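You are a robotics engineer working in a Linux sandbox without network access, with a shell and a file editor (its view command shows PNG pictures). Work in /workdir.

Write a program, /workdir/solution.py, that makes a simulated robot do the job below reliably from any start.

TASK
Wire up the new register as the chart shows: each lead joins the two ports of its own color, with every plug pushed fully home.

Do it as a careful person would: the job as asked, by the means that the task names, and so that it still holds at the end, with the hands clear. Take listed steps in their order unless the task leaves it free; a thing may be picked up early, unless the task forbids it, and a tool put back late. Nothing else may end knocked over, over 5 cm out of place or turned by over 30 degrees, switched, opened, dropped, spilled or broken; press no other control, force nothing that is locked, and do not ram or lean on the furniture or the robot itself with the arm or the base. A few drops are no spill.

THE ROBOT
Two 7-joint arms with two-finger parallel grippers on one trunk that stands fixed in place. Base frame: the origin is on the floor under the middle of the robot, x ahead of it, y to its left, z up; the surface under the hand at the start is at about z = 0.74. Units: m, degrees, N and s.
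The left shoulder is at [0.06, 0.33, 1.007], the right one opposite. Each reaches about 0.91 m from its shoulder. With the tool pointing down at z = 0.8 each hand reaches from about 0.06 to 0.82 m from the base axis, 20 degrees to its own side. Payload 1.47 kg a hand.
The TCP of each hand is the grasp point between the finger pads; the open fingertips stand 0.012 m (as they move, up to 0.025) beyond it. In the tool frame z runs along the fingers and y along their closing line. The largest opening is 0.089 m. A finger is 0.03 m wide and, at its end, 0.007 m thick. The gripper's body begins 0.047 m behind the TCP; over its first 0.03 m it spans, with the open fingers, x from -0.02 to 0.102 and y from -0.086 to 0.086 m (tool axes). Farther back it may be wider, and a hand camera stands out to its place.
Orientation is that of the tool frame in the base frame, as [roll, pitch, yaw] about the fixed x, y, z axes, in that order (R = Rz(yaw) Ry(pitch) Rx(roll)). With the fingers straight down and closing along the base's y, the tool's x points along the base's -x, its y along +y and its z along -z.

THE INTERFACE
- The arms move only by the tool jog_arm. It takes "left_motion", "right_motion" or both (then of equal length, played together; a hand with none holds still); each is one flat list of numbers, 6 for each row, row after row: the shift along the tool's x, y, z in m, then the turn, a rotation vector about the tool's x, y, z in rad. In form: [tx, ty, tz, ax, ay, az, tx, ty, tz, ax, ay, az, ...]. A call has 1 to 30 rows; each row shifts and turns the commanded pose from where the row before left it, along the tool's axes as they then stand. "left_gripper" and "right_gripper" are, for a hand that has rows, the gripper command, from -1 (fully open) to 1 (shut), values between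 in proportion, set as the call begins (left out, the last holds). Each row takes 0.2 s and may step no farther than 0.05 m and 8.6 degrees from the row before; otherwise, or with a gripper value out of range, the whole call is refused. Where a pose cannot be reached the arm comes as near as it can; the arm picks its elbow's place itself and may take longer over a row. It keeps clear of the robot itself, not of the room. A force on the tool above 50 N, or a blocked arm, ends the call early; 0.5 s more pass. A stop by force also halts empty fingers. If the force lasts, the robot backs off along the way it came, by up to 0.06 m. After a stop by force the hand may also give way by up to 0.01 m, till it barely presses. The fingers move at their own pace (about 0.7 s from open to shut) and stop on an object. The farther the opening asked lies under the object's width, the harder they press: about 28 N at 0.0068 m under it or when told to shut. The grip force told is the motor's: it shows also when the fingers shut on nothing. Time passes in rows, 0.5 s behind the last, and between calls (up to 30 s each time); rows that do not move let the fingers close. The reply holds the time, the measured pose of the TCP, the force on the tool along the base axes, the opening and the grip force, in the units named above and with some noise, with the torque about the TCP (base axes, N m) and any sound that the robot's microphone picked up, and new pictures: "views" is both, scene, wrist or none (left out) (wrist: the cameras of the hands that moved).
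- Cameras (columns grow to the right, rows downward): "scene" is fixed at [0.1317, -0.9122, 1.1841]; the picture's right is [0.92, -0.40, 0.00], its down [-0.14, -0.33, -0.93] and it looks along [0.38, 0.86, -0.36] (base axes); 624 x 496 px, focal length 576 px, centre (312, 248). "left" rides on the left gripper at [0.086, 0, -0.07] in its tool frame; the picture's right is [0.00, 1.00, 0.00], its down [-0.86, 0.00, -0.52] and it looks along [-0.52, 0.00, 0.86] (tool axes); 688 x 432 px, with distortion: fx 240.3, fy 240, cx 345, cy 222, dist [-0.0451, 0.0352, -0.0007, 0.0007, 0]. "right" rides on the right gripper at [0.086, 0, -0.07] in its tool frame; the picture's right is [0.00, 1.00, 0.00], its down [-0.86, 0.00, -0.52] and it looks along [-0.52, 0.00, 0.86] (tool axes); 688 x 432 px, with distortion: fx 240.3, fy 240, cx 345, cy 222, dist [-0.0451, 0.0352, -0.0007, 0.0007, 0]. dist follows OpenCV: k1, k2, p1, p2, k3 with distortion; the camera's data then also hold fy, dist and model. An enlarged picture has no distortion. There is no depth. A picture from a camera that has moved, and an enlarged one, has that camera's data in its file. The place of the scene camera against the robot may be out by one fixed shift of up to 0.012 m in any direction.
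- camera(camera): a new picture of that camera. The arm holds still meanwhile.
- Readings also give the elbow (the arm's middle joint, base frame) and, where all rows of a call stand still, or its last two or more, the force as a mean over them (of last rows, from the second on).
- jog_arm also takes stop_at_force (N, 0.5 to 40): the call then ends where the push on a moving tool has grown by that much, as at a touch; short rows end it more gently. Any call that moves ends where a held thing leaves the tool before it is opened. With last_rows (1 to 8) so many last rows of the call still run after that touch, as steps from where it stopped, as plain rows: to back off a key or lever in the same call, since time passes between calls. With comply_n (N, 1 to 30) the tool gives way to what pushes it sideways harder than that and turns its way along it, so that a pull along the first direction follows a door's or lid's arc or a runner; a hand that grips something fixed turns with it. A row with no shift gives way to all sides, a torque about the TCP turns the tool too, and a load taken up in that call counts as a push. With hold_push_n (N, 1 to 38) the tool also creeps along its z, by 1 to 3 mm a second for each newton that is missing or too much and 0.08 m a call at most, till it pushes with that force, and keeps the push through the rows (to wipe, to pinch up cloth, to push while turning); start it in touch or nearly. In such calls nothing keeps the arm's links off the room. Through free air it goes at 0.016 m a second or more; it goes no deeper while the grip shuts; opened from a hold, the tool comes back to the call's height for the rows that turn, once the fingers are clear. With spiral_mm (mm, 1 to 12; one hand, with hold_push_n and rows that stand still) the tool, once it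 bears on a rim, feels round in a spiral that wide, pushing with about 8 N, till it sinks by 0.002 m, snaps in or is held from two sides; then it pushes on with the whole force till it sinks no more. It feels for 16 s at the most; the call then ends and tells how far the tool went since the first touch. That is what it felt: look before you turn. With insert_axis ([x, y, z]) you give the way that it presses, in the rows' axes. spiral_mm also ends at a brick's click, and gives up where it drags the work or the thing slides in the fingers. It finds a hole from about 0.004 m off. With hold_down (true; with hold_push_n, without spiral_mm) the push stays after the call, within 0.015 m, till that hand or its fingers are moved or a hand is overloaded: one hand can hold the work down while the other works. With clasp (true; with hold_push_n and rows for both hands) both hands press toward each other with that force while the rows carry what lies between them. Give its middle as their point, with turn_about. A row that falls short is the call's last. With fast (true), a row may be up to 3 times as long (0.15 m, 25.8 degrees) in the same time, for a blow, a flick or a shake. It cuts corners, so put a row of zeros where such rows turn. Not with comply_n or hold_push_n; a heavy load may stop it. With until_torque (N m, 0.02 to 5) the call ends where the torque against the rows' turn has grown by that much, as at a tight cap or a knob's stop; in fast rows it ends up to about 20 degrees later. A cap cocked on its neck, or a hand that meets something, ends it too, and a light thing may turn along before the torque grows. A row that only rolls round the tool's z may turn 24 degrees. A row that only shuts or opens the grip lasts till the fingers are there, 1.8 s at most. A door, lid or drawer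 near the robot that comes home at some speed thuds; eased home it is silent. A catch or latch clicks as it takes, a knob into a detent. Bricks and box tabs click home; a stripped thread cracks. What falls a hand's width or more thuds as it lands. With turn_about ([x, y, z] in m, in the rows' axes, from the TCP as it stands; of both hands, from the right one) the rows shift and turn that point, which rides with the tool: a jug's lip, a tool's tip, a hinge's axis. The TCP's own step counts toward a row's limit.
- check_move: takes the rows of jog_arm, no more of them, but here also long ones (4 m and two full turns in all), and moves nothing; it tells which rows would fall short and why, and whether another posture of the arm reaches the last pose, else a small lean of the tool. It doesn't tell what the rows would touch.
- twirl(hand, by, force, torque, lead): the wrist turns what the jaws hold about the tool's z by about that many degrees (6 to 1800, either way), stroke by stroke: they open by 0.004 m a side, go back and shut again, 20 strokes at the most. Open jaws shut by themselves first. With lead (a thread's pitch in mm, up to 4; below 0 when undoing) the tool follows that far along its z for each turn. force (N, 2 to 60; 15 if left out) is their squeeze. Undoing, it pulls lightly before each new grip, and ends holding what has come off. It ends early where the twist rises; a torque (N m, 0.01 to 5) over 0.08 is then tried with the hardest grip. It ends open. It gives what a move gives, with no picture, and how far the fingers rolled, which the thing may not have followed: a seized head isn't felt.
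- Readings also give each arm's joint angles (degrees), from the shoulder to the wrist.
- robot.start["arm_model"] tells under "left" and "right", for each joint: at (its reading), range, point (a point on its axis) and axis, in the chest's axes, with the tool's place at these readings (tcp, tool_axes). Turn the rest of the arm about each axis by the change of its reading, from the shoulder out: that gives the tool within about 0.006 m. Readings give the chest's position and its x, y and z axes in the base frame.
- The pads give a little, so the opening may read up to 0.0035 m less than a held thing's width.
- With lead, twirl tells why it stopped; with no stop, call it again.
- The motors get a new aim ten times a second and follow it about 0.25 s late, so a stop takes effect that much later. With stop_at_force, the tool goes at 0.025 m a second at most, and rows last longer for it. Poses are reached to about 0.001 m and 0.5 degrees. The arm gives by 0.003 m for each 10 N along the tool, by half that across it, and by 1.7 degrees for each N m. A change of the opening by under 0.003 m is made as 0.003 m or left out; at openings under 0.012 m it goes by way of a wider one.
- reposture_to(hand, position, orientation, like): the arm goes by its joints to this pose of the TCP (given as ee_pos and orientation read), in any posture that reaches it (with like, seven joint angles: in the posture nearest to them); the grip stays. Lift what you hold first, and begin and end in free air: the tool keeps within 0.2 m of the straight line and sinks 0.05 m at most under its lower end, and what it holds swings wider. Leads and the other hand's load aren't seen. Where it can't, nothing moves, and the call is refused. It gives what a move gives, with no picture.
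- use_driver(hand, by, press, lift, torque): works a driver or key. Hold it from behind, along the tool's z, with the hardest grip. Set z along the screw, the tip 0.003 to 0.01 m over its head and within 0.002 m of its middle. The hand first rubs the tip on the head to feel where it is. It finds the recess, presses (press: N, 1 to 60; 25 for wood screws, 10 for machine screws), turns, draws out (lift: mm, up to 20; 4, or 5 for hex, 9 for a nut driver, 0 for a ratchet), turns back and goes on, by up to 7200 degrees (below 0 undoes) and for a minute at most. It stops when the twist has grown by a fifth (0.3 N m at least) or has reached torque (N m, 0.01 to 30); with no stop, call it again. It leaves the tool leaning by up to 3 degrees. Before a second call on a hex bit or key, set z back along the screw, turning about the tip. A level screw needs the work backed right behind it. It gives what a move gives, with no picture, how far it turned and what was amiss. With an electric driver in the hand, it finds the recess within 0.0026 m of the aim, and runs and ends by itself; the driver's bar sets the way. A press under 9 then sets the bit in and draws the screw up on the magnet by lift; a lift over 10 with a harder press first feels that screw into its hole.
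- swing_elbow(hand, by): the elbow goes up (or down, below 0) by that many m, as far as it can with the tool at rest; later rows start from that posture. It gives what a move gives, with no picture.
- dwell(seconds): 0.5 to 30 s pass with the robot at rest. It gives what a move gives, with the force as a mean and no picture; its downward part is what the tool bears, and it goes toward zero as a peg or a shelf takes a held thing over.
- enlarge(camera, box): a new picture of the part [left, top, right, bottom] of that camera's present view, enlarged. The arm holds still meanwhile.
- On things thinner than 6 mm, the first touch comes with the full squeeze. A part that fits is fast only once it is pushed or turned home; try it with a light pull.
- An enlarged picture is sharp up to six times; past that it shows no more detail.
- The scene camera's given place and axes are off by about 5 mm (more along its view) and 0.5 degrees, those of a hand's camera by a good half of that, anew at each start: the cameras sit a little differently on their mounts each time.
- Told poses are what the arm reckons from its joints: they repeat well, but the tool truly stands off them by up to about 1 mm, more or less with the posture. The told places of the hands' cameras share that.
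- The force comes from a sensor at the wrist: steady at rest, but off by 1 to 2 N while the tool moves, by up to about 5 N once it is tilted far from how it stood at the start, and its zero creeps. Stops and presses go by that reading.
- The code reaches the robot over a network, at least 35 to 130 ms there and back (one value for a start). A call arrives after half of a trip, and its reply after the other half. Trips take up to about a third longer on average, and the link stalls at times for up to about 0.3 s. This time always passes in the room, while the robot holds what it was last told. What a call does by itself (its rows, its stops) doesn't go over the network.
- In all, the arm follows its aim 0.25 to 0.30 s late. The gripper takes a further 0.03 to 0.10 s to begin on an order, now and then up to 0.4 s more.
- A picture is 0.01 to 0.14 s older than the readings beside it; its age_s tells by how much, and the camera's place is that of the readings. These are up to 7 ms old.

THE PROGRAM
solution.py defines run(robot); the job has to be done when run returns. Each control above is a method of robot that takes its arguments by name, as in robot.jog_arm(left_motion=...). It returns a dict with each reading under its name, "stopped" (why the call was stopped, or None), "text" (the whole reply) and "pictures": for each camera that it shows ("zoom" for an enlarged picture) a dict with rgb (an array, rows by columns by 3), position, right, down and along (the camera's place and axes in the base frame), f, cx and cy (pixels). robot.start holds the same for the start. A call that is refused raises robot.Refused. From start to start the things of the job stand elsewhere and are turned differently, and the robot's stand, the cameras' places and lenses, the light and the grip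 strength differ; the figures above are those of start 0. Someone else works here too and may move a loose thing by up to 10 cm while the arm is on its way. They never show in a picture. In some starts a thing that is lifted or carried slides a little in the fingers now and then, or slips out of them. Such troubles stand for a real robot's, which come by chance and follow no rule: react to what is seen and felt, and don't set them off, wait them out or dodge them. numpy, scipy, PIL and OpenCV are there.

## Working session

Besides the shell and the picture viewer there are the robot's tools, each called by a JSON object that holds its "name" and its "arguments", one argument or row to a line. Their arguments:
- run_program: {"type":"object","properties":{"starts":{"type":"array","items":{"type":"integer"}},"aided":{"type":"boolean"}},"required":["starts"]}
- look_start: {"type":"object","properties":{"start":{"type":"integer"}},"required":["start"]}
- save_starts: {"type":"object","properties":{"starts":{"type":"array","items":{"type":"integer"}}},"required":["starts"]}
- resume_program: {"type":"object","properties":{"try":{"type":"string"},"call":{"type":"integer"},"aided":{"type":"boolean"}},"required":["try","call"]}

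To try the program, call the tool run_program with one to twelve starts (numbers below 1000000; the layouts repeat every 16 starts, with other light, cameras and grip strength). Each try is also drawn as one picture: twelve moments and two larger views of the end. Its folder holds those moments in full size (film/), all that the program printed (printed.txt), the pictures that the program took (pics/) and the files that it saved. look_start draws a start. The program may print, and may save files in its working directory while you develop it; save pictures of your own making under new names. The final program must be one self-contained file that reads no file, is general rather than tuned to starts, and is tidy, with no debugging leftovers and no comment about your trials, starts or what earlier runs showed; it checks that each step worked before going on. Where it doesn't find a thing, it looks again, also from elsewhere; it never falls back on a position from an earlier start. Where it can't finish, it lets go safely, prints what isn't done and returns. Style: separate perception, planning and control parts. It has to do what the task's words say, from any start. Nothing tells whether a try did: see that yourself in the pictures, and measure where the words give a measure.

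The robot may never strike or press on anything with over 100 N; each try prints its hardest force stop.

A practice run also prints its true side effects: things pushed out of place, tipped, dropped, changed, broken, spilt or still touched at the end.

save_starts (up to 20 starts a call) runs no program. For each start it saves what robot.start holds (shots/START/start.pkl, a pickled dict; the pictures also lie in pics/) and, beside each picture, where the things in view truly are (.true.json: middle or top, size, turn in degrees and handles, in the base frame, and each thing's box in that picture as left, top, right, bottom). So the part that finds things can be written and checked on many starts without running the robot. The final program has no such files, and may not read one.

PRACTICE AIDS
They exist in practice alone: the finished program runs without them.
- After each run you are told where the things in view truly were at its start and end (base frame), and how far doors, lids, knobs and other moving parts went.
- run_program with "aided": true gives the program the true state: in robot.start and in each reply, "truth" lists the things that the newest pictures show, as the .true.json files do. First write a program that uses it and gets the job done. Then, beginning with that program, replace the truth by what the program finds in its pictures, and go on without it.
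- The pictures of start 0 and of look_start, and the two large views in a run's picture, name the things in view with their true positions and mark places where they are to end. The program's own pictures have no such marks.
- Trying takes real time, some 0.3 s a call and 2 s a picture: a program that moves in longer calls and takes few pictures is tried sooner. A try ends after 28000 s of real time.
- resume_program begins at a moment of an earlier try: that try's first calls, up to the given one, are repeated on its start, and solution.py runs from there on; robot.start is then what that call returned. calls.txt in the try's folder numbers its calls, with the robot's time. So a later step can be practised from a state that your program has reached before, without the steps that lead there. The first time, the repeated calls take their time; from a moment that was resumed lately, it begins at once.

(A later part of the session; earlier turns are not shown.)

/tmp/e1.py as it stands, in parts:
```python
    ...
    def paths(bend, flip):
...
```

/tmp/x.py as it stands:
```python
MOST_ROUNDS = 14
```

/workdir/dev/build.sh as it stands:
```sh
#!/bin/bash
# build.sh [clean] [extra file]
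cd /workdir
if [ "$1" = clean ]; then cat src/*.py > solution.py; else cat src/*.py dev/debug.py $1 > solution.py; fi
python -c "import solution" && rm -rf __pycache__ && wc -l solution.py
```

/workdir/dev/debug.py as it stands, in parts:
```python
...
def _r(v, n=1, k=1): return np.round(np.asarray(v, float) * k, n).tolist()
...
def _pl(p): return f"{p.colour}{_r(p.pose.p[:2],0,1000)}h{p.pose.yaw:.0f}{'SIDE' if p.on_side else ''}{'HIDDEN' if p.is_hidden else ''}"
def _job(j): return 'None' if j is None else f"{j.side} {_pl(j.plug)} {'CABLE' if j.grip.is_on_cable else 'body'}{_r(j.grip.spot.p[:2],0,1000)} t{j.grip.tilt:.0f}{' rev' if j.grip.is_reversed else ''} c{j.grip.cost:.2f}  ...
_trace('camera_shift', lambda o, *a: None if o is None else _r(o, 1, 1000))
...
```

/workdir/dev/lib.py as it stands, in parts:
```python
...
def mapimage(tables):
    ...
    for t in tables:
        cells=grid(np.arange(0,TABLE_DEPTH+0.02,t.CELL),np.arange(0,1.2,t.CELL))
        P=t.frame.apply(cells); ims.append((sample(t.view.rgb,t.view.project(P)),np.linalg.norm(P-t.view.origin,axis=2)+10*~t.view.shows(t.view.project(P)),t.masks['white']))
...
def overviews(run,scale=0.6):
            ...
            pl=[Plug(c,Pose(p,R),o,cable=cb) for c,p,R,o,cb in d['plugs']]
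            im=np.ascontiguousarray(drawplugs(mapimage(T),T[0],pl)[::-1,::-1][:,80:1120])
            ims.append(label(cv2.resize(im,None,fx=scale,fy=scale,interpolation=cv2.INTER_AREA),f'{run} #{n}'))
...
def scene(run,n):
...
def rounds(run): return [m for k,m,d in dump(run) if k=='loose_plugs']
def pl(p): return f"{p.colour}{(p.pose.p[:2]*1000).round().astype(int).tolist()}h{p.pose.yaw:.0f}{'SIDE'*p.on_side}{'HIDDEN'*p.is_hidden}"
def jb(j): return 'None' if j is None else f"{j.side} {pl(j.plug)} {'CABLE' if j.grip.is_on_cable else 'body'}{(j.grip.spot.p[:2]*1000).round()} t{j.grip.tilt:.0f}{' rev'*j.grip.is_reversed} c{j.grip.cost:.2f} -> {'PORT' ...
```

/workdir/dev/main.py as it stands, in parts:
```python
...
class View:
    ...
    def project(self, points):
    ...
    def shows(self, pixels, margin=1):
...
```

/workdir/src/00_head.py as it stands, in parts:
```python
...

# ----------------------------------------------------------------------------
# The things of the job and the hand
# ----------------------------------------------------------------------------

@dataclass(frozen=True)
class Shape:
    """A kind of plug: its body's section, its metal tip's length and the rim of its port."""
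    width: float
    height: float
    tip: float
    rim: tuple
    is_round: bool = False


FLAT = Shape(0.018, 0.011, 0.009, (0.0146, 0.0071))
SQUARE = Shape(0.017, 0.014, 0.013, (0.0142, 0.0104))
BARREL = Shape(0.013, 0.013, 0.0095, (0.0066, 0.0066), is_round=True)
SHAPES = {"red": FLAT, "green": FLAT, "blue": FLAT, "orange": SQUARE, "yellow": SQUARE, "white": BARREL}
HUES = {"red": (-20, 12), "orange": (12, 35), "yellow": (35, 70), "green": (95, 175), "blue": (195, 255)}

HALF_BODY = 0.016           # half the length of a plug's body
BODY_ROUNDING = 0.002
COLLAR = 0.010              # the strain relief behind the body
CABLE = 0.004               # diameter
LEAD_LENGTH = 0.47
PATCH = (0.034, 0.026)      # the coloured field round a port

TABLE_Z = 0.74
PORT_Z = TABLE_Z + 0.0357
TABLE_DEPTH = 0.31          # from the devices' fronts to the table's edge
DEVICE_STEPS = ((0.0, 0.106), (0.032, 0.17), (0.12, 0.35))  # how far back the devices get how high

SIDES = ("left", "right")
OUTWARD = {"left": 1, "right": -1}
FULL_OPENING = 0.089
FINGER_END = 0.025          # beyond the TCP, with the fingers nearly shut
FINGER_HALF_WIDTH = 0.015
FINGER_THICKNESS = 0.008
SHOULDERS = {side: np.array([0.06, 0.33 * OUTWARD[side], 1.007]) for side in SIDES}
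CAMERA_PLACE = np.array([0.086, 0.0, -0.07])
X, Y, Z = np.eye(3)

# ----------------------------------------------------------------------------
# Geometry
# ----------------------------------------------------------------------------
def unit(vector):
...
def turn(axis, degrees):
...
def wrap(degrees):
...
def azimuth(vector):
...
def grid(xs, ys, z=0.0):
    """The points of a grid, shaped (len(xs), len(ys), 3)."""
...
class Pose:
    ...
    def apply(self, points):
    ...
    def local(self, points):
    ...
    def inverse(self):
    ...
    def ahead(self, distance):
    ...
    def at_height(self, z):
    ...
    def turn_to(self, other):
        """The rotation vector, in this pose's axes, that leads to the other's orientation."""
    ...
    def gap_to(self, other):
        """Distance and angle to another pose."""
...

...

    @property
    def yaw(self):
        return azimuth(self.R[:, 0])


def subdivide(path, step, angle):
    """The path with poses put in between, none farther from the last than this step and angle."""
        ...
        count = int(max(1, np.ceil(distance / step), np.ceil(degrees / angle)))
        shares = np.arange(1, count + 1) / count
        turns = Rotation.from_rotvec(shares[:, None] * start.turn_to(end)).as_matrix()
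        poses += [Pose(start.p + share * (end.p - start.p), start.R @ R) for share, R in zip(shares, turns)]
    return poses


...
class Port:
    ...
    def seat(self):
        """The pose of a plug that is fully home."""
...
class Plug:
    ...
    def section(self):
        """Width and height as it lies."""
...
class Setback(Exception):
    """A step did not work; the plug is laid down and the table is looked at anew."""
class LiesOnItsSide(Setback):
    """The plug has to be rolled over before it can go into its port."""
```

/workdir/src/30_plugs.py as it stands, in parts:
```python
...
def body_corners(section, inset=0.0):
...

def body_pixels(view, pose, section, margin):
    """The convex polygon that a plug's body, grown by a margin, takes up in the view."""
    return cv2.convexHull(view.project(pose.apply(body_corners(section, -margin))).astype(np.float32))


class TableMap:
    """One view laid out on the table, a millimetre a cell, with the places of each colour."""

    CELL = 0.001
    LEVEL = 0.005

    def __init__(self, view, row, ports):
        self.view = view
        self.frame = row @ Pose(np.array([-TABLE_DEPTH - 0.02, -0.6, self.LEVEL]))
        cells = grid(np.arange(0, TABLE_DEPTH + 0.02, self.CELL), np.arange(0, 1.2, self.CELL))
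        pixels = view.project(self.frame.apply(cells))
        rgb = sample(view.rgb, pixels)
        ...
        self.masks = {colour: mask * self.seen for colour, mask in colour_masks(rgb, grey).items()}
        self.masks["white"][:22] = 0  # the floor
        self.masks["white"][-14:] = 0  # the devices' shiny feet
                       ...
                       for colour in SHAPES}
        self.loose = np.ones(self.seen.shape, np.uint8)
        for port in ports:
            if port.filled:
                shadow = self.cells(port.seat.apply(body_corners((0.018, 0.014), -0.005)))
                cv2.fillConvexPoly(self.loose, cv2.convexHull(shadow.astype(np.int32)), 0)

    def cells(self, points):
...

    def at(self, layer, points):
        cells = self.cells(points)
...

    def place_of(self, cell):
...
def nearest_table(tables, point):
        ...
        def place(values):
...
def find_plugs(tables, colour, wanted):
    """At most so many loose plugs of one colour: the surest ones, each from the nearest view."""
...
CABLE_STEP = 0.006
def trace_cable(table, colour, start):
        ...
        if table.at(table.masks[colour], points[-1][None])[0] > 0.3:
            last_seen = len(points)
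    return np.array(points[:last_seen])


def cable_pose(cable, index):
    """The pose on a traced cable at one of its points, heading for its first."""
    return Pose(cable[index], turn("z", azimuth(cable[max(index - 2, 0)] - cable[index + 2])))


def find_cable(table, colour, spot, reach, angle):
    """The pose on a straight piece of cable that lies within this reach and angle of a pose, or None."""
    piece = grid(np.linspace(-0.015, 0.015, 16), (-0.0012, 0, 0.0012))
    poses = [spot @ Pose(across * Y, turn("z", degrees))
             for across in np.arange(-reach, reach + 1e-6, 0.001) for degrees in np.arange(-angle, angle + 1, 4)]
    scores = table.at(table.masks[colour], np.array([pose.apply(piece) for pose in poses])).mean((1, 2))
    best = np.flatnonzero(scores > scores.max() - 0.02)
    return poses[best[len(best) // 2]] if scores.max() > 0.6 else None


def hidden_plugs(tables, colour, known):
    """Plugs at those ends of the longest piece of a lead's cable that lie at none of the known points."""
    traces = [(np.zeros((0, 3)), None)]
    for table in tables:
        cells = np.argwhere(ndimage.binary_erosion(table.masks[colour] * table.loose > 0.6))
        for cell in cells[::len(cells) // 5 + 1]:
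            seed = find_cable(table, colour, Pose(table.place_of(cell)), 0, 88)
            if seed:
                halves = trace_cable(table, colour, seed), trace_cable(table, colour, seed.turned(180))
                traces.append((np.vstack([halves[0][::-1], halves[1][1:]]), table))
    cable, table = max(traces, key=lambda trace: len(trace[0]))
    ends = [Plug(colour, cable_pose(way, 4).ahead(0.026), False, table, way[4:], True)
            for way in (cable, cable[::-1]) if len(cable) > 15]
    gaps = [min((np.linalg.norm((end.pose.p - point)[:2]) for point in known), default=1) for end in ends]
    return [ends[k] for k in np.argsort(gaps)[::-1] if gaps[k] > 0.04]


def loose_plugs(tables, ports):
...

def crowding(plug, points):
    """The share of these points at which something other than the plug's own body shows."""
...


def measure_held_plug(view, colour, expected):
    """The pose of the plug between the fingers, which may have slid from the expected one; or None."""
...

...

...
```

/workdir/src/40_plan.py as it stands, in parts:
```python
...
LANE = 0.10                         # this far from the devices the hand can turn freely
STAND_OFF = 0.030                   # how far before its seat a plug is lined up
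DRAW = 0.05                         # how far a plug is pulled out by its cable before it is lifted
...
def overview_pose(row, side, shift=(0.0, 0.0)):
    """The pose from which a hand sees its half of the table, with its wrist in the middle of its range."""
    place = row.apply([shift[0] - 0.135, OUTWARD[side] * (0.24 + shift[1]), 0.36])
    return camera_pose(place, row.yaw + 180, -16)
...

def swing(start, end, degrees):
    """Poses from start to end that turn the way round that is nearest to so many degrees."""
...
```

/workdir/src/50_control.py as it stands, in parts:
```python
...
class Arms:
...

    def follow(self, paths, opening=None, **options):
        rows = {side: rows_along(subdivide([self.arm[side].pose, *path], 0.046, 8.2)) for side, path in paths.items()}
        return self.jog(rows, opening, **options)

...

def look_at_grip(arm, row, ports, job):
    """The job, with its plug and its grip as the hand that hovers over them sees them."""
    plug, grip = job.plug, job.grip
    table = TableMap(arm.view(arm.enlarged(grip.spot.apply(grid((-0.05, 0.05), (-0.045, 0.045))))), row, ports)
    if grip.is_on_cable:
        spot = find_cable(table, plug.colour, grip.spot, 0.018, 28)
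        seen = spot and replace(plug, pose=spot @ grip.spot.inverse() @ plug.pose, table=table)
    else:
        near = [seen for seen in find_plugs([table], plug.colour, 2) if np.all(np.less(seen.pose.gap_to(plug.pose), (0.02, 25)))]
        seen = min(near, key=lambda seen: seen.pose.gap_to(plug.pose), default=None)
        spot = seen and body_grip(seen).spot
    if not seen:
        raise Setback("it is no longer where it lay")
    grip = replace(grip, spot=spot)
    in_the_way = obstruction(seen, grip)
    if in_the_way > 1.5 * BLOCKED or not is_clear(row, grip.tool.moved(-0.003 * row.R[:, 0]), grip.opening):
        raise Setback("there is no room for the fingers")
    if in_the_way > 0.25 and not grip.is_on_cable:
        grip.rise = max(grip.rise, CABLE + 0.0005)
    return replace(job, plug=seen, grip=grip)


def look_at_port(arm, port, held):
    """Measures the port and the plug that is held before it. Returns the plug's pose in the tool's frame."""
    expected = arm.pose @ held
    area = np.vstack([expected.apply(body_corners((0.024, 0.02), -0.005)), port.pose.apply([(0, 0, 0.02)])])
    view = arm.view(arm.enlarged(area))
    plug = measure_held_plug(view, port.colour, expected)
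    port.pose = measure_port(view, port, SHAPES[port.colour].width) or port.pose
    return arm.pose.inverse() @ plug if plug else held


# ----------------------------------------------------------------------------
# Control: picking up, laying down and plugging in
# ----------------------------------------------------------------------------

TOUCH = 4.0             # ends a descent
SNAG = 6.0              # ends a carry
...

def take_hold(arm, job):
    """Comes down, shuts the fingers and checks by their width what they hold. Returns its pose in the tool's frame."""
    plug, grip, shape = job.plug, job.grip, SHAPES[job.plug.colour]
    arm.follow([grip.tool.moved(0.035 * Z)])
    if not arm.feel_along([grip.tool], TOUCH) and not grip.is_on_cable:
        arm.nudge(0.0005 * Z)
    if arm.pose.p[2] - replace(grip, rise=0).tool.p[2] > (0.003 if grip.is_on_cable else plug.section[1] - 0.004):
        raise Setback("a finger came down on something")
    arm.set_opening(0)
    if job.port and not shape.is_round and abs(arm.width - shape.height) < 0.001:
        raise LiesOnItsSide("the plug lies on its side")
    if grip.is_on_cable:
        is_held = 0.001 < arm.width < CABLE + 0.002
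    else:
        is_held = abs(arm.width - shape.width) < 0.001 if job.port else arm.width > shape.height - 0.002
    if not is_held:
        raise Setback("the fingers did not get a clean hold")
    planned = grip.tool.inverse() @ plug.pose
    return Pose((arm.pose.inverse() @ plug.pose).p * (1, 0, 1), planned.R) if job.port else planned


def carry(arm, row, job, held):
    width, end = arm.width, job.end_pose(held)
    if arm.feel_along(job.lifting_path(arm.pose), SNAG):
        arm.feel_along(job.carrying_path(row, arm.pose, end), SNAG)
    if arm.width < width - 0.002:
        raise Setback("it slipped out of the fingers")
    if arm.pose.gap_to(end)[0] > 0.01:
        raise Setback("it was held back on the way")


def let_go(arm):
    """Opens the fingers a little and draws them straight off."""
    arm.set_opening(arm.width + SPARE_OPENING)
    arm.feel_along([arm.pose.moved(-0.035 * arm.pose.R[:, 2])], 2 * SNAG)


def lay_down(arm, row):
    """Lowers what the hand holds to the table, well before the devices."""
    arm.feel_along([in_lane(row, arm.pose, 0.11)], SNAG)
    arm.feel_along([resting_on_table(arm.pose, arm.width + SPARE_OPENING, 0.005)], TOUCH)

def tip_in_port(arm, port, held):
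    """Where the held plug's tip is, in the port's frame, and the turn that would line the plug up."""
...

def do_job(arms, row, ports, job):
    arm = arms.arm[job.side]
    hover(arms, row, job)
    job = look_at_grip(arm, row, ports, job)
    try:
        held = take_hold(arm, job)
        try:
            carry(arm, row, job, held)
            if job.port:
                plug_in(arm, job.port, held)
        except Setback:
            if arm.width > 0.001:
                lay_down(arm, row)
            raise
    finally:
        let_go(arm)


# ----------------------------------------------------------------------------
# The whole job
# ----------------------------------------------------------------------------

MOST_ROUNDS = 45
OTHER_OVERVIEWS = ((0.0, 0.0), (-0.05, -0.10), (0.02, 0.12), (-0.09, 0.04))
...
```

View /tmp/a.png

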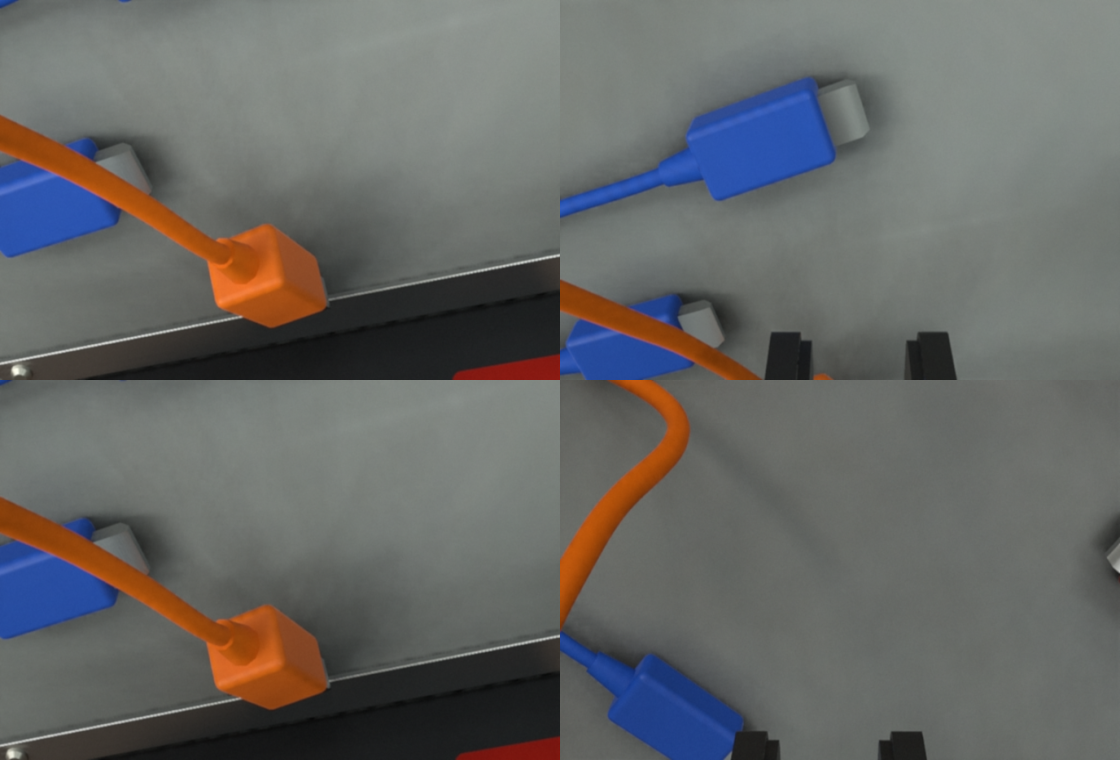

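```bash
cd /workdir; cp -r src /tmp/src_v2; python - <<'E'
import re
def sub(path, old, new, count=1):
    s=open(path).read(); assert old in s, (path, old); open(path,'w').write(s.replace(old,new,count))
H='src/00_head.py'
sub(H,"LEAD_LENGTH = 0.47\n","LEAD_LENGTH = 0.47\nLOOP_LENGTH = 0.28          # of a folded lead, from its bend to its farther tip\n")
sub(H,"TABLE_DEPTH = 0.31          # from the devices' fronts to the table's edge\n","TABLE_DEPTH = 0.31          # from the devices' fronts to the table's edge\nTABLE_HALF_LENGTH = 0.65\n")
sub(H,'''    @property
    def yaw(self):''','''    def toward(self, other, share):
        """The pose this share of the way to another."""
        return Pose(self.p + share * (other.p - self.p), self.R @ Rotation.from_rotvec(share * self.turn_to(other)).as_matrix())

    @property
    def yaw(self):''')
sub(H,'''        shares = np.arange(1, count + 1) / count
        turns = Rotation.from_rotvec(shares[:, None] * start.turn_to(end)).as_matrix()
        poses += [Pose(start.p + share * (end.p - start.p), start.R @ R) for share, R in zip(shares, turns)]
''','''        poses += [start.toward(end, number / count) for number in range(1, count + 1)]
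''')
P='src/30_plugs.py'
sub(P,'''    LEVEL = 0.005
''','''    LEVEL = 0.005
    OVERHANG = 0.045
''')
sub(P,'''        self.frame = row @ Pose(np.array([-TABLE_DEPTH - 0.02, -0.6, self.LEVEL]))
        cells = grid(np.arange(0, TABLE_DEPTH + 0.02, self.CELL), np.arange(0, 1.2, self.CELL))
''','''        depth, half_length = TABLE_DEPTH + self.OVERHANG, TABLE_HALF_LENGTH - 0.005
        self.frame = row @ Pose(np.array([-depth, -half_length, self.LEVEL]))
        cells = grid(np.arange(0, depth, self.CELL), np.arange(0, 2 * half_length, self.CELL))
''')
sub(P,'''self.masks["white"][:22] = 0  # the floor''','''self.masks["white"][:round(self.OVERHANG / self.CELL) + 2] = 0  # the floor''')
sub(P,'''            last_seen = len(points)
    return np.array(points[:last_seen])
''','''            last_seen = len(points)
    return centred(table, colour, np.array(points[:last_seen]))


def centred(table, colour, cable):
    """The traced points, each moved across to the cable's middle."""
    if len(cable) < 3:
        return cable
    normals = np.cross(Z, np.gradient(cable, axis=0))
    normals /= np.linalg.norm(normals, axis=1, keepdims=True)
    offsets = np.linspace(-0.006, 0.006, 13)
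    weights = table.at(table.masks[colour], cable[:, None] + normals[:, None] * offsets[:, None])
    return cable + normals * (weights @ offsets / (weights.sum(1) + 0.5))[:, None]


def sag(cable, index, span):
    """From a point of a cable to the middle of the chord that reaches so many points to either side."""
    return (cable[index - span] + cable[index + span]) / 2 - cable[index]


def bend_index(cable):
    """Where a traced cable bends most about its middle; None if too little of it shows."""
    middle = range(22, min(len(cable) - 5, 48))
    return max(middle, key=lambda index: np.linalg.norm(sag(cable, index, 5)), default=None)


def covered_length(plug):
    """How much of a plug's cable lies under other leads."""
    steps = np.arange(0, len(plug.cable) - 1, 0.125)
    points = np.stack([np.interp(steps, np.arange(len(plug.cable)), column) for column in plug.cable.T], 1)
    table = plug.table
    is_covered = table.at(table.others[plug.colour], points) > table.at(table.masks[plug.colour], points) + 0.3
    return is_covered.sum() * CABLE_STEP / 8
''')
s=open(P).read()
a=s.index('def find_cable'); b=s.index('def hidden_plugs')
s=s[:a]+'''def cable_through(table, colour, place):
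    """The pose on a straight piece of cable that runs through this place, or None."""
    piece = grid(np.linspace(-0.015, 0.015, 16), (-0.0012, 0, 0.0012))
    poses = [Pose(place, turn("z", degrees)) for degrees in range(0, 180, 4)]
    scores = table.at(table.masks[colour], np.array([pose.apply(piece) for pose in poses])).mean((1, 2))
    return poses[np.argmax(scores)] if scores.max() > 0.6 else None


def piece_shift(table, colour, piece):
    """The least shift that puts these points of a cable onto it as this map shows it, or None."""
    shifts = grid(*[np.arange(-0.03, 0.0301, 0.001)] * 2).reshape(-1, 3)
    matches = table.at(cv2.GaussianBlur(table.masks[colour], (0, 0), 1.5), shifts[:, None] + piece).mean(1)
    best = np.argmax(matches - 6 * np.linalg.norm(shifts, axis=1))
    return shifts[best] if matches[best] > 0.4 else None


'''+s[b:]
s=s.replace('seed = find_cable(table, colour, Pose(table.place_of(cell)), 0, 88)','seed = cable_through(table, colour, table.place_of(cell))')
a=s.index('def crowding'); b=s.index('def measure_held_plug')
s=s[:a]+s[b:]
s=s.replace('''def body_pixels(view, pose, section, margin):
    """The convex polygon that a plug's body, grown by a margin, takes up in the view."""
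    return cv2.convexHull(view.project(pose.apply(body_corners(section, -margin))).astype(np.float32))


''','')
s=s.replace('''    def at(self, layer, points):''','''    def body_mask(self, pose, section, margin):
        """The cells that a plug's body, grown by a margin, covers in the view."""
        corners = self.cells(pose.apply(body_corners(section, -margin))).round().astype(np.int32)
        return cv2.fillConvexPoly(np.zeros(self.seen.shape, np.uint8), cv2.convexHull(corners), 1) > 0

    def at(self, layer, points):''')
s=s.replace('''        self.loose = np.ones(self.seen.shape, np.uint8)
        for port in ports:
            if port.filled:
                shadow = self.cells(port.seat.apply(body_corners((0.018, 0.014), -0.005)))
                cv2.fillConvexPoly(self.loose, cv2.convexHull(shadow.astype(np.int32)), 0)
''','''        self.loose = np.ones(self.seen.shape, bool)
        for port in ports:
            if port.filled:
                self.loose &= ~self.body_mask(port.seat, (FLAT.width, SQUARE.height), 0.005)
''')
open(P,'w').write(s)

Q='src/40_plan.py'
s=open(Q).read()
head=s[:s.index('@dataclass\nclass Grip')]
head=head.replace('''STAND_OFF = 0.030 ''','''HANGING = LOOP_LENGTH + 0.06        # the height at which a lead that is held by its bend hangs free
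STAND_OFF = 0.030 ''').replace('(0.24 + shift[1])','(0.27 + shift[1])')
a=head.index('def swing')
head=head[:a]+'''def swing(start, end, degrees, pivot=None):
    """Poses from start to end that turn the way round that is nearest to so many degrees.

    They lie on a straight line or, with a pivot, on an arc about it.
    """
    degrees += wrap(end.yaw - start.yaw - degrees)
    shares = np.linspace(0, 1, 6)[1:]
    places = start.p + shares[:, None] * (end.p - start.p)
    if pivot is not None:
        first, last = (complex(*(pose.p - pivot)[:2]) for pose in (start, end))
        spokes = (abs(first) + shares * (abs(last) - abs(first))) * np.exp(1j * (np.angle(first) + shares * np.angle(last / first)))
        places[:, :2] = pivot[:2] + np.c_[spokes.real, spokes.imag]
    return [Pose(place, end.turned((share - 1) * degrees).R) for place, share in zip(places, shares)]


'''
body='''@dataclass
class Grip:
    """Where and how the hand takes a plug or, if `piece` holds some of its points, a cable."""
    spot: Pose                  # its x runs along the plug or the cable, toward the tip
    width: float
    piece: np.ndarray = None
    tilt: float = 0.0           # the hand leans back by this much
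    is_reversed: bool = False   # the camera is on the tip's side
    rise: float = 0.0005        # of the fingers' ends over the table
    cost: float = 0.0

    @property
    def is_on_cable(self):
        return self.piece is not None

    @property
    def opening(self):
        return self.width + SPARE_OPENING

    @property
    def tool(self):
        R = self.spot.R @ turn("z", 180 * self.is_reversed) @ turn("y", -self.tilt) @ DOWN
        return resting_on_table(Pose(self.spot.p - (FINGER_END - 0.004) * R[:, 2], R), self.opening, self.rise)

    def is_near(self, other):
        return self.is_on_cable == other.is_on_cable and np.linalg.norm(self.spot.p - other.spot.p) < 0.012


@dataclass
class PlugMove:
    """A plug's way from `start` to a better place on the table. The other jobs are variations of it."""
    plug: Plug
    grip: Grip
    start: Pose
    target: Pose
    carrying_turn: float
    side: str = None
    reaching_turn: float = 0.0  # of the hand, from the overview to the grip
    cost: float = 0.0
    pivot: np.ndarray = None    # the lead's bend, which stays put if the plug goes round it

    @property
    def held(self):
        """What is carried, in the tool's frame."""
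        return self.grip.tool.inverse() @ self.start

    def approach_path(self, row, start):
        """From high over the table to the hover over the grip."""
        hover = self.grip.tool.moved(HOVER * Z)
        return swing(start, in_lane(row, hover.moved(0.04 * Z), 0.14), self.reaching_turn) + [hover]

    def lifting_path(self, start):
        """From the grip to the height of carrying. A cable is first pulled back, to get its plug free."""
        if not self.grip.is_on_cable:
            return [start.moved(HOVER * Z)]
        drawn = start.moved(0.01 * Z - DRAW * self.grip.spot.R[:, 0])
        return [start.moved(0.008 * Z), drawn, drawn.moved(0.02 * Z)]

    def carrying_path(self, row, lifted, end):
        """Over the other leads and down."""
        above = end.at_height(max(lifted.p[2], end.p[2]))
        first, last = in_lane(row, lifted), in_lane(row, above)
        return [first, *(in_lane(row, pose) for pose in swing(first, last, self.carrying_turn, self.pivot)), above, end]

    def end_pose(self, held):
        return resting_on_table(self.target @ held.inverse(), self.grip.opening, max(self.grip.rise, 0) / 4 + 0.002)

    def farthest_pose(self, end):
        return end

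    def key_poses(self):
        """The poses that ask most of the arm, each with the turn that is made from the grip on."""
        return [(self.grip.tool, 0), (self.end_pose(self.held), self.carrying_turn)]

    def whole_path(self, row, start):
        """The whole way, with some turn to spare at the grip and at the target."""
        tool, end = self.grip.tool, self.end_pose(self.held)
        lifting, spare = self.lifting_path(tool), 4 * np.sign(self.reaching_turn + np.array([0, self.carrying_turn]))
        return [*self.approach_path(row, start), tool.turned(spare[0]), *lifting,
                *self.carrying_path(row, lifting[-1], end), self.farthest_pose(end).turned(spare[1])]


@dataclass
class Insertion(PlugMove):
    """A plug's way into its port."""
    port: Port = None

    def end_pose(self, held):
        return self.target.ahead(-STAND_OFF) @ held.inverse()

    def farthest_pose(self, end):
        return end.moved((STAND_OFF + 0.015) * self.target.R[:, 0])


@dataclass
class LeadMove(PlugMove):
    """A whole lead's way to another place, hanging from its bend. The x of its poses points from there to the plugs.

    It is peeled off the table and laid down again along a slope, so that nothing is dragged.
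    """
    ends: np.ndarray = None

    def lifting_path(self, start):
        peeled = start.moved(0.85 * (self.ends - self.start.p) * (1, 1, 0) + 0.9 * LOOP_LENGTH * Z)
        return [start.moved(0.008 * Z), peeled, peeled.at_height(start.p[2] + HANGING)]

    def touchdown(self, end):
        return end.moved((LOOP_LENGTH + 0.01) * self.target.R[:, 0] + LOOP_LENGTH * Z)

    def carrying_path(self, row, lifted, end):
        touchdown = self.touchdown(end)
        return [*swing(in_lane(row, lifted), touchdown.at_height(lifted.p[2]), self.carrying_turn), touchdown,
                touchdown.toward(end, 0.93), end]

    def key_poses(self):
        (tool, _), (end, turned) = super().key_poses()
        lifted = self.lifting_path(tool)[-1]
        return [(tool, 0), (lifted, 0), (self.touchdown(end).at_height(lifted.p[2]), turned), (end, turned)]


def strain(side, tool, turned):
    """How near a pose, turned so far from the overview, is to the arm's limits; from 1 on it is beyond them."""
    reach = tool.p - 0.25 * tool.R[:, 2] - SHOULDERS[side]
    wrist = abs(azimuth(reach) - 12 * OUTWARD[side] - turned)
    return max(0, (wrist - 165) / 75, (np.linalg.norm(reach) - 0.60) / 0.15)


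def with_hands(row, job):
    """A job as either hand could do it, the easiest way first, but for what is plainly out of reach."""
    poses, jobs = job.key_poses(), []
    nearest = wrap(job.grip.tool.yaw - row.yaw)
    for side, reaching in itertools.product(SIDES, (nearest, nearest - np.copysign(360, nearest))):
        effort = max(strain(side, pose, reaching + turned) for pose, turned in poses)
        if effort < 1:
            jobs.append(replace(job, side=side, reaching_turn=reaching, cost=effort + abs(reaching) / 1000))
    return sorted(jobs, key=lambda job: job.cost) if jobs and is_clear(row, poses[-1][0], job.grip.opening) else []


# ----------------------------------------------------------------------------
# Planning: grips
# ----------------------------------------------------------------------------

ROLL = 52               # a plug that is laid down at this lean falls off its side
BLOCKED = 2.0           # a grip that costs this much for what lies in its way is not tried


def obstruction(plug, grip):
    """The cost of what lies where the fingers come down, and across what they are to grip."""
    table, spot = plug.table, grip.spot.at_height(TABLE_Z)
    foreign = table.others[plug.colour]
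    along = np.arange(-FINGER_HALF_WIDTH, FINGER_HALF_WIDTH + 0.004, 0.002)
    beside = np.arange(grip.width / 2 + 0.002, grip.opening / 2 + FINGER_THICKNESS, 0.0015)
    if grip.is_on_cable:
        between, in_the_way = grid(along, np.linspace(-0.5, 0.5, 6) * grip.width, CABLE), foreign
    else:
        between = grid(along, np.linspace(-0.3, 0.3, 4) * grip.width, plug.section[1])
        in_the_way = np.where(table.body_mask(plug.pose, plug.section, 0.002), foreign, table.clutter)
    under_fingers = table.at(in_the_way, spot.apply(grid(along, np.r_[beside, -beside], CABLE / 2)))
    return 6 * np.mean(under_fingers > 0.5) + 25 * np.mean(table.at(foreign, spot.apply(between)) > 0.5)


def body_grip(plug, **style):
    return Grip(plug.pose.ahead(-GRIP_SETBACK), SHAPES[plug.colour].width, **style)


def cable_grips(cable, index, cost):
    """The two grips at a point of a cable, wide enough for its bend there."""
    bend = (sag(cable, index, 2) + sag(cable, index, 3)) / 2
    grip = Grip(cable_pose(cable, index).moved(bend / 2), CABLE + 0.003 + np.linalg.norm(bend),
                cable[max(index - 6, 0):index + 7], rise=-0.0015, cost=cost)
    return [grip, replace(grip, is_reversed=True)]


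def inserting_grips(plug):
    return [] if plug.is_hidden else [body_grip(plug, tilt=5), body_grip(plug, tilt=13, cost=0.4)]


def rolling_grips(plug):
    return [body_grip(plug, is_reversed=is_reversed, rise=0.008) for is_reversed in (False, True)]


def moving_grips(plug):
    grips = [] if plug.is_hidden else [body_grip(plug), body_grip(plug, is_reversed=True, cost=0.2)]
    for index in (4, 6, 8, 11, 14, 18, 22, 27, 32):
        if index + 3 < len(plug.cable):
            grips += cable_grips(plug.cable, index, 0.2 + 0.04 * index)
    return grips


def usable(row, plug, grips):
    """Those of the grips that the hand has room for, with the cost of what lies in their way."""
    for grip in grips:
        tool = grip.tool
        has_room = all(is_clear(row, tool.moved(rise * Z), grip.opening) for rise in (0, 0.03, HOVER))
        if has_room and (cost := obstruction(plug, grip)) < BLOCKED:
            yield replace(grip, cost=grip.cost + cost)


# ----------------------------------------------------------------------------
# Planning: places
# ----------------------------------------------------------------------------

# Where the three leads of one half of the row wait, in the order in which they are plugged in:
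# the bend's distance from the devices and from the row's middle, and whether the plugs point outward.
# There no lead is swept or covered by one that goes before it.
HOMES = ((0.22, 0.04, True), (0.235, 0.62, False), (0.135, 0.62, False))


def mate_of(thing, things):
    return next((other for other in things if other.colour == thing.colour and other is not thing), None)


def of_colour(things, colour):
    return [thing for thing in things if thing.colour == colour]


def assign_homes(row, ports, plugs):
    """Each lead's rank and home. On either half, the lead with the outermost port goes last."""
    def across(things, colour):
        return [row.local(thing.pose.p)[1] for thing in of_colour(things, colour)] or [0.0]

    homes = {}
    for outward in (1, -1):
        colours = [colour for colour in SHAPES if outward * np.mean(across(ports, colour)) > 0]
        colours.sort(key=lambda colour: np.abs(across(ports, colour)).max())
        colours[:-1] = sorted(colours[:-1], key=lambda colour: outward * np.mean(across(plugs, colour)))
        for rank, colour in enumerate(colours):
            depth, distance, points_outward = HOMES[min(rank, len(HOMES) - 1)]
            heading = 90 * outward * (1 if points_outward else -1)
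            homes[colour] = rank, row @ Pose(np.array([-depth, outward * distance, 0]), turn("z", heading))
    return homes


def distance_from(home, bend, ends):
    """How far a lead with its bend and its plugs at these places is from its home."""
    return np.linalg.norm((bend - home.p)[:2]) + 0.5 * np.linalg.norm((ends - home.ahead(0.8 * LOOP_LENGTH).p)[:2])


def lead_places(row, colour, home, tables):
    """Places for a whole lead, the best first: (cost, distance from its home, the bend's pose)."""
    footprint = grid(np.arange(-0.02, LOOP_LENGTH + 0.02, 0.003), np.arange(-0.04, 0.0401, 0.003))
    places = []
    for depth, y, heading in itertools.product(np.arange(0.11, 0.24, 0.025), np.linspace(-0.62, 0.62, 43), (90, -90)):
        pose = row @ Pose(np.array([-depth, y, 0]), turn("z", heading))
        if abs(row.local(pose.ahead(LOOP_LENGTH).p)[1]) < TABLE_HALF_LENGTH - 0.1:
            table = nearest_table(tables, pose.ahead(LOOP_LENGTH / 2).p)
            distance = distance_from(home, pose.p, pose.ahead(0.8 * LOOP_LENGTH).p)
            places.append((distance + 10 * table.at(table.others[colour], pose.apply(footprint)).mean(), distance, pose))
    return sorted(places, key=lambda place: place[0])


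def port_side(port, ports):
    """1 for the left one of a colour's two ports, -1 for the right one."""
    return 1 if port.pose.p[1] > mate_of(port, ports).pose.p[1] else -1


def end_side(plug, plugs):
    """1 if the plug is the left end of its lead's loop, looking the way that it points, else -1."""
    def leftness(end, other):
        headings = np.unwrap(azimuth(np.diff(end.cable, axis=0)), period=360)
        bend = np.clip((headings[-1] - headings[0]) / 150, -1, 1) if len(headings) else 0
        return bend - (np.clip(end.pose.local(other.pose.p)[1] / 0.03, -1, 1) if other else 0)

    mate = mate_of(plug, plugs)
    return 1 if leftness(plug, mate) > (leftness(mate, plug) if mate else 0) else -1


def port_for(plug, plugs, ports):
    """The plug's port: the one that is left, or the one on its own side of the loop."""
    free = [port for port in of_colour(ports, plug.colour) if not port.filled]
    return max(free, key=lambda port: port_side(port, ports) * end_side(plug, plugs))


def turn_into(port, ports, pose):
    """The turn that lines a plug up with its port and leaves the lead in a plain loop."""
    bias = 45 * port_side(port, ports)
    return -(wrap(pose.yaw - port.pose.yaw - bias) + bias)


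def insertion(plug, grip, port, ports):
    bend = bend_index(plug.cable)
    return Insertion(plug, grip, plug.pose, port.seat, turn_into(port, ports, plug.pose),
                     pivot=bend and plug.cable[bend], port=port)


def resting_places(row, plug, port, ports, tables):
    """Free places near a plug, from which a hand could plug it in: (that job, the turn to get there)."""
    anchor, whole_turn = mate_of(port, ports), turn_into(port, ports, plug.pose)
    around = grid(np.arange(-0.04, 0.036, 0.004), np.arange(-0.028, 0.0281, 0.004))
    _, across, height = row.local(plug.pose.p)
    places = []
    for x, y in itertools.product(np.arange(-0.24, -0.089, 0.025), across + np.arange(-0.15, 0.151, 0.03)):
        spot = row.apply([x, y, height])
        table, distance = nearest_table(tables, spot), np.linalg.norm(spot - plug.pose.p)
        if abs(y) > TABLE_HALF_LENGTH - 0.07 or anchor.filled and np.linalg.norm(spot - anchor.pose.p) > 0.8 * LEAD_LENGTH:
            continue
        for turned in np.array([0, 0.4, 0.7, 1]) * whole_turn:
            pose = Pose(spot, plug.pose.turned(turned).R)
            if distance > 0.03 or abs(turned) > 30 or plug.on_side:
                clutter = table.at(table.others[plug.colour], pose.apply(around)).mean()
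                places.append((12 * clutter + 5 * distance + abs(turned) / 300 + 5 * max(0, x + 0.125), pose, turned))
    ranked = []
    for cost, pose, turned in sorted(places, key=lambda place: place[0])[:100]:
        moved = replace(plug, pose=pose, cable=plug.cable[:0])
        for job in with_hands(row, insertion(moved, body_grip(moved, tilt=5), port, ports))[:1]:
            ranked.append((cost + job.cost, job, turned))
    return [(job, turned) for _, job, turned in sorted(ranked, key=lambda entry: entry[0])]


# ----------------------------------------------------------------------------
# Planning: what to do next
# ----------------------------------------------------------------------------

class Planner:
    """Chooses jobs, and remembers what went wrong. `is_possible` tells whether an arm can follow a job's path.

    Each kind of job is offered as options (cost, jobs); the cheapest one that is possible is done.
    """

    MOST_LEAD_MOVES = 4
    MOVING_COST = 1.3

    def __init__(self, row, ports, is_possible):
        self.row, self.ports, self.is_possible = row, ports, is_possible
        self.homes = None
        self.failed, self.on_their_sides = [], []
        self.lead_moves, self.detours, self.rolls = Counter(), Counter(), Counter()

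    def note(self, job, setback):
        colour = job.plug.colour
        if setback:
            self.failed.append(job)
        if isinstance(setback, LiesOnItsSide):
            self.on_their_sides.append(job.plug)
        elif isinstance(job, LeadMove):
            self.lead_moves[colour] += 0.5 if setback else 1
        elif job.plug.on_side:
            self.rolls[colour] += 1
        elif setback or not isinstance(job, Insertion):
            self.detours[colour] += 1

    def is_begun(self, colour):
        return any(port.filled for port in of_colour(self.ports, colour))

    def failure_cost(self, grip):
        return 1.2 * sum(old.grip.is_near(grip) for old in self.failed)

    def tidying_options(self, ends, tables):
        """Ways to bring a loose lead nearer to its home; one that lies on top and whose home is free goes first."""
        plug = max(ends, key=lambda end: len(end.cable))
        middle, bend = np.mean([end.pose.p for end in ends], axis=0), bend_index(plug.cable)
        if bend is None or self.is_begun(plug.colour) or self.lead_moves[plug.colour] >= self.MOST_LEAD_MOVES:
            return
        home = self.homes[plug.colour][1]
        distance = distance_from(home, plug.cable[bend], middle)
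        places = [place for place in lead_places(self.row, plug.colour, home, tables) if place[1] < distance - 0.07]
        covered = min(100 * covered_length(plug), 0.6)
        for index in range(bend - 4, min(bend + 5, len(plug.cable) - 3), 2):
            for grip in usable(self.row, plug, cable_grips(plug.cable, index, 0.15 * abs(index - bend))):
                start = grip.spot.turned(np.copysign(90, sag(plug.cable, bend, 5) @ grip.spot.R[:, 1]))
                jobs = ((cost, job) for cost, _, place in places for job in with_hands(
                    self.row, LeadMove(plug, grip, start, place, wrap(place.yaw - start.yaw), ends=middle)))
                for cost, job in itertools.islice(jobs, 6):
                    yield 5 * cost + covered + grip.cost + self.failure_cost(grip) + 0.5 * job.cost, [job]

    def inserting_options(self, plug, port):
        for grip in usable(self.row, plug, inserting_grips(plug)):
            for job in with_hands(self.row, insertion(plug, grip, port, self.ports)):
                failures = sum(getattr(old, "port", None) is port and old.side == job.side for old in self.failed)
                yield grip.cost + self.failure_cost(grip) + job.cost + 0.2 * failures, [job]

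    def moving_options(self, plug, port, tables):
        @functools.cache
        def places():
            reachable = (place for place in resting_places(self.row, plug, port, self.ports, tables)[:12]
                         if self.is_possible(place[0]))
            return list(itertools.islice(reachable, 3))

        def jobs(grip):
            roll = ROLL * port_side(port, self.ports) * (-1) ** self.rolls[plug.colour] if plug.on_side else 0
            for following, turned in places():
                target = following.start @ Pose(np.zeros(3), turn("x", roll))
                yield from with_hands(self.row, PlugMove(plug, grip, plug.pose, target, turned))[:2]

        for grip in usable(self.row, plug, rolling_grips(plug) if plug.on_side else moving_grips(plug)):
            yield self.MOVING_COST + grip.cost + self.failure_cost(grip) * (not plug.on_side), jobs(grip)

    def order_cost(self, plug, port):
        """A lead that is begun is finished first. Of two loose plugs, the one goes first that spares the other.

        That is the one whose port is a leg's length from the bend; failing that, the one that draws the lead out.
        """
        cost = 0.6 * max(0, self.detours[plug.colour] - 2)
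        if self.is_begun(plug.colour):
            return cost
        rank, home = self.homes[plug.colour]
        own, other = (np.linalg.norm(end.pose.p - home.p) for end in (port, mate_of(port, self.ports)))
        goes_first = own < other if min(own, other) < LOOP_LENGTH + 0.05 else own > other
        return cost + 4 * (rank + 1) + 2 * (not goes_first)

    def plugging_options(self, plug, plugs, tables):
        plug.on_side = any(old.colour == plug.colour and np.linalg.norm(old.pose.p - plug.pose.p) < 0.012
                           for old in self.on_their_sides)
        port = port_for(plug, plugs, self.ports)
        options = [*self.moving_options(plug, port, tables), *(() if plug.on_side else self.inserting_options(plug, port))]
        return [(self.order_cost(plug, port) + cost, jobs) for cost, jobs in options]

    def cheapest(self, options):
        jobs = itertools.chain.from_iterable(jobs for _, jobs in sorted(options, key=lambda option: option[0]))
        return next(filter(self.is_possible, jobs), None)

    def choose(self, plugs, tables):
        """The next job, or None."""
        self.homes = self.homes or assign_homes(self.row, self.ports, plugs)
        leads = filter(None, (of_colour(plugs, colour) for colour in SHAPES))
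        return (self.cheapest(option for ends in leads for option in self.tidying_options(ends, tables))
                or self.cheapest(option for plug in plugs for option in self.plugging_options(plug, plugs, tables)))
'''
open(Q,'w').write(head+body)

C='src/50_control.py'
sub(C,'''    def follow(self, paths, opening=None, **options):
        rows = {side: rows_along(subdivide([self.arm[side].pose, *path], 0.046, 8.2)) for side, path in paths.items()}
''','''    def follow(self, paths, opening=None, pace=1.0, **options):
        rows = {side: rows_along(subdivide([self.arm[side].pose, *path], 0.046 * pace, 8.2 * pace))
                for side, path in paths.items()}
''')
s=open(C).read()
a=s.index('def look_at_grip'); b=s.index('def look_at_port')
s=s[:a]+'''def look_at_grip(arm, row, ports, job):
    """The job, with its plug and its grip as the hand that hovers over them sees them."""
    plug, grip = job.plug, job.grip
    table = TableMap(arm.view(arm.enlarged(grip.spot.apply(grid((-0.055, 0.055), (-0.05, 0.05))))), row, ports)
    if grip.is_on_cable:
        shift = piece_shift(table, plug.colour, grip.piece)
        if shift is not None:
            return replace(job, plug=replace(plug, table=table), start=job.start.moved(shift),
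                           grip=replace(grip, spot=grip.spot.moved(shift), piece=grip.piece + shift))
    else:
        for seen in sorted(find_plugs([table], plug.colour, 2), key=lambda seen: seen.pose.gap_to(plug.pose)):
            if np.all(np.less(seen.pose.gap_to(plug.pose), (0.02, 25))):
                return replace(job, plug=replace(seen, on_side=plug.on_side), start=seen.pose,
                               grip=replace(grip, spot=body_grip(seen).spot))
    raise Setback("it is no longer where it lay")


def home_in(arm, row, ports, job):
    """Looks and shifts till the hand is right over the grip, and checks that the fingers have room."""
    for _ in range(3):
        aim, job = job.grip.spot, look_at_grip(arm, row, ports, job)
        grip = job.grip
        if not is_clear(row, grip.tool.moved(-0.003 * row.R[:, 0]), grip.opening):
            break
        if abs(aim.local(grip.spot.p)[1]) > 0.007:
            arm.follow([grip.tool.moved(HOVER * Z)])
            continue
        in_the_way = obstruction(job.plug, grip)
        if in_the_way > 1.5 * BLOCKED:
            break
        if in_the_way > 0.25 and not grip.is_on_cable:
            grip.rise = max(grip.rise, CABLE + 0.0005)
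        return job
    raise Setback("there is no room for the fingers")


'''+s[b:]
a=s.index('def take_hold'); b=s.index('def tip_in_port')
s=s[:a]+'''def take_hold(arm, job):
    """Comes down, shuts the fingers and checks by their width what they hold. Returns its pose in the tool's frame."""
    grip, shape = job.grip, SHAPES[job.plug.colour]
    arm.follow([grip.tool.moved(0.035 * Z)])
    if not arm.feel_along([grip.tool], TOUCH) and not grip.is_on_cable:
        arm.nudge(0.0005 * Z)
    if arm.pose.p[2] - replace(grip, rise=0).tool.p[2] > (0.002 if grip.is_on_cable else max(grip.rise, CABLE) + 0.002):
        raise Setback("a finger came down on something")
    arm.set_opening(0)
    is_exact = isinstance(job, Insertion)
    if is_exact and not shape.is_round and abs(arm.width - shape.height) < 0.001:
        raise LiesOnItsSide("the plug lies on its side")
    if grip.is_on_cable:
        is_held = 0.001 < arm.width < CABLE + 0.002
    else:
        is_held = abs(arm.width - shape.width) < 0.0006 if is_exact else arm.width > shape.height - 0.002
    if not is_held:
        raise Setback("the fingers did not get a clean hold")
    return Pose((arm.pose.inverse() @ job.start).p * (1, 0, 1), job.held.R) if is_exact else job.held


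def carry(arm, row, job, held):
    width, start, end = arm.width, arm.pose, job.end_pose(held)
    if arm.feel_along(job.lifting_path(start), SNAG):
        path = job.carrying_path(row, arm.pose, end)
        if isinstance(job, LeadMove):
            arm.follow(path[:-1], pace=0.5)
            path = path[-1:]
        arm.feel_along(path, SNAG)
    elif isinstance(job, LeadMove):
        arm.feel_along([start.moved(0.005 * Z)], SNAG)
    if arm.width < width - 0.002:
        raise Setback("it slipped out of the fingers")
    if arm.pose.gap_to(end)[0] > 0.01:
        raise Setback("it was held back on the way")


def lay_down(arm, row):
    """Lowers what the hand holds to the table, well before the devices."""
    arm.feel_along([in_lane(row, arm.pose, 0.11)], SNAG)
    arm.feel_along([resting_on_table(arm.pose, arm.width + SPARE_OPENING, 0.005)], TOUCH)


def let_go(arm):
    """Opens the fingers, a little for a plug and more for a cable, and draws them straight off."""
    arm.set_opening(max(arm.width + SPARE_OPENING, 0.028 * (arm.width < 2 * CABLE)))
    arm.feel_along([arm.pose.moved(-0.035 * arm.pose.R[:, 2])], 2 * SNAG)


def get_clear(arm, row):
    """Rises till no cable can hang on a finger unfelt. One that does is given slack and stripped off on the table."""
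    for _ in range(4):
        low, rest = in_lane(row, arm.pose), arm.force
        if arm.feel_along([low, low.at_height(TABLE_Z + 0.28)], TOUCH):
            return
        pull = unit((arm.force - rest) * (1, 1, 0) + 1e-6 * row.R[:, 0])
        low = resting_on_table(in_lane(row, low.moved(0.04 * pull)), arm.width, 0.002)
        arm.feel_along([low], 2 * SNAG)
        arm.set_opening(0.05 if arm.width < 0.04 else 0.015)


'''+s[b:]
a=s.index('def do_job'); b=s.index('# ----------------------------------------------------------------------------\n# The whole job')
s=s[:a]+'''def do_job(arms, row, ports, job):
    arm = arms.arm[job.side]
    hover(arms, row, job)
    job = home_in(arm, row, ports, job)
    try:
        held = take_hold(arm, job)
    except Setback:
        let_go(arm)
        raise
    try:
        carry(arm, row, job, held)
        if isinstance(job, Insertion):
            plug_in(arm, job.port, held)
    except Setback:
        if arm.width > 0.001:
            lay_down(arm, row)
        let_go(arm)
        get_clear(arm, row)
        raise
    let_go(arm)


'''+s[b:]
open(C,'w').write(s)

D='dev/debug.py'
sub(D,"{'PORT' if j.port else 'REST'} {_r(j.target.p[:2],0,1000)}","{type(j).__name__} {_r(j.target.p[:2],0,1000)}h{j.target.yaw:.0f}")
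L='dev/lib.py'
sub(L,"{'PORT' if j.port else 'REST'} {(j.target.p[:2]*1000).round()}","{type(j).__name__} {(j.target.p[:2]*1000).round()}h{j.target.yaw:.0f}")
sub(L,"cells=grid(np.arange(0,TABLE_DEPTH+0.02,t.CELL),np.arange(0,1.2,t.CELL))","cells=grid(*[np.arange(n)*t.CELL for n in t.seen.shape])")
sub(L,"[::-1,::-1][:,80:1120]","[::-1,::-1]")
E
cat /tmp/t5.py
cat > /tmp/t5.py <<'E'
import sys; sys.path.insert(0,'/workdir/dev')
from lib import *
for a in sys.argv[1:]:
    run,*sl=a.split(':'); R=rounds(run); R=R[int(sl[0]):int(sl[1])] if sl else R
    for n in R:
        row,ports,T=scene(run,n); t0=time.time()
        plugs=loose_plugs(T,ports); t1=time.time()
        P=Planner(row,ports,lambda j:True)
        j=P.choose(plugs,T)
        print(run,n,jb(j),f'{t1-t0:.1f} {time.time()-t1:.1f}s',{p.colour[0]:round(covered_length(p)*1000) for p in plugs})
E
python /tmp/t5.py 010_start0:0:1 010_start1:0:1 010_start3:0:1 010_start13:0:1
```

```text
import sys; sys.path.insert(0,'dev')
from lib import *
for run in sys.argv[1:]:
    for n in rounds(run):
        t0=time.time(); row,ports,T=scene(run,n); t1=time.time(); P=loose_plugs(T,ports); t2=time.time()
        j=Planner(row,ports,lambda j:bool(j.whole_path(row,overview_pose(row,j.side)))).choose(P,T)
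        print(run,n,len(P),sum(not p.filled for p in ports),[pl(p) for p in P if p.is_hidden],jb(j),f'{t1-t0:.1f} {t2-t1:.1f} {time.time()-t2:.1f}')
010_start0 9 right yellow[367, -296]h91SIDE CABLE[ 349. -512.] t0 rev c0.00 -> LeadMove [ 462. -718.]h90 turns -11 11 cost 0.01 1.9 0.7s {'r': 0, 'g': 10, 'b': 0, 'o': 0, 'y': 4, 'w': 0}
010_start1 9 left red[377, 30]h-95 CABLE[376. 255.] t0 rev c0.00 -> LeadMove [367. 523.]h-90 turns -11 11 cost 0.01 1.9 0.7s {'r': 0, 'g': 0, 'b': 12, 'o': 0, 'y': 4, 'w': 0}
010_start3 9 left red[460, -63]h-76 CABLE[380. 148.] t0 rev c0.00 -> LeadMove [466. 423.]h-90 turns 25 -25 cost 0.31 1.9 0.7s {'r': 0, 'g': 0, 'b': 0, 'o': 4, 'y': 0, 'w': 20}
010_start13 9 left white[397, 93]h-98 CABLE[408. 314.] t0 rev c0.00 -> LeadMove [412. 621.]h-90 turns 8 -8 cost 0.01 2.6 0.7s {'r': 0, 'g': 18, 'b': 4, 'o': 0, 'y': 0, 'w': 0}
```

```bash
cd /workdir; echo "MOST_ROUNDS = 12" > /tmp/x.py; dev/build.sh /tmp/x.py
```

```text
1747 solution.py
```

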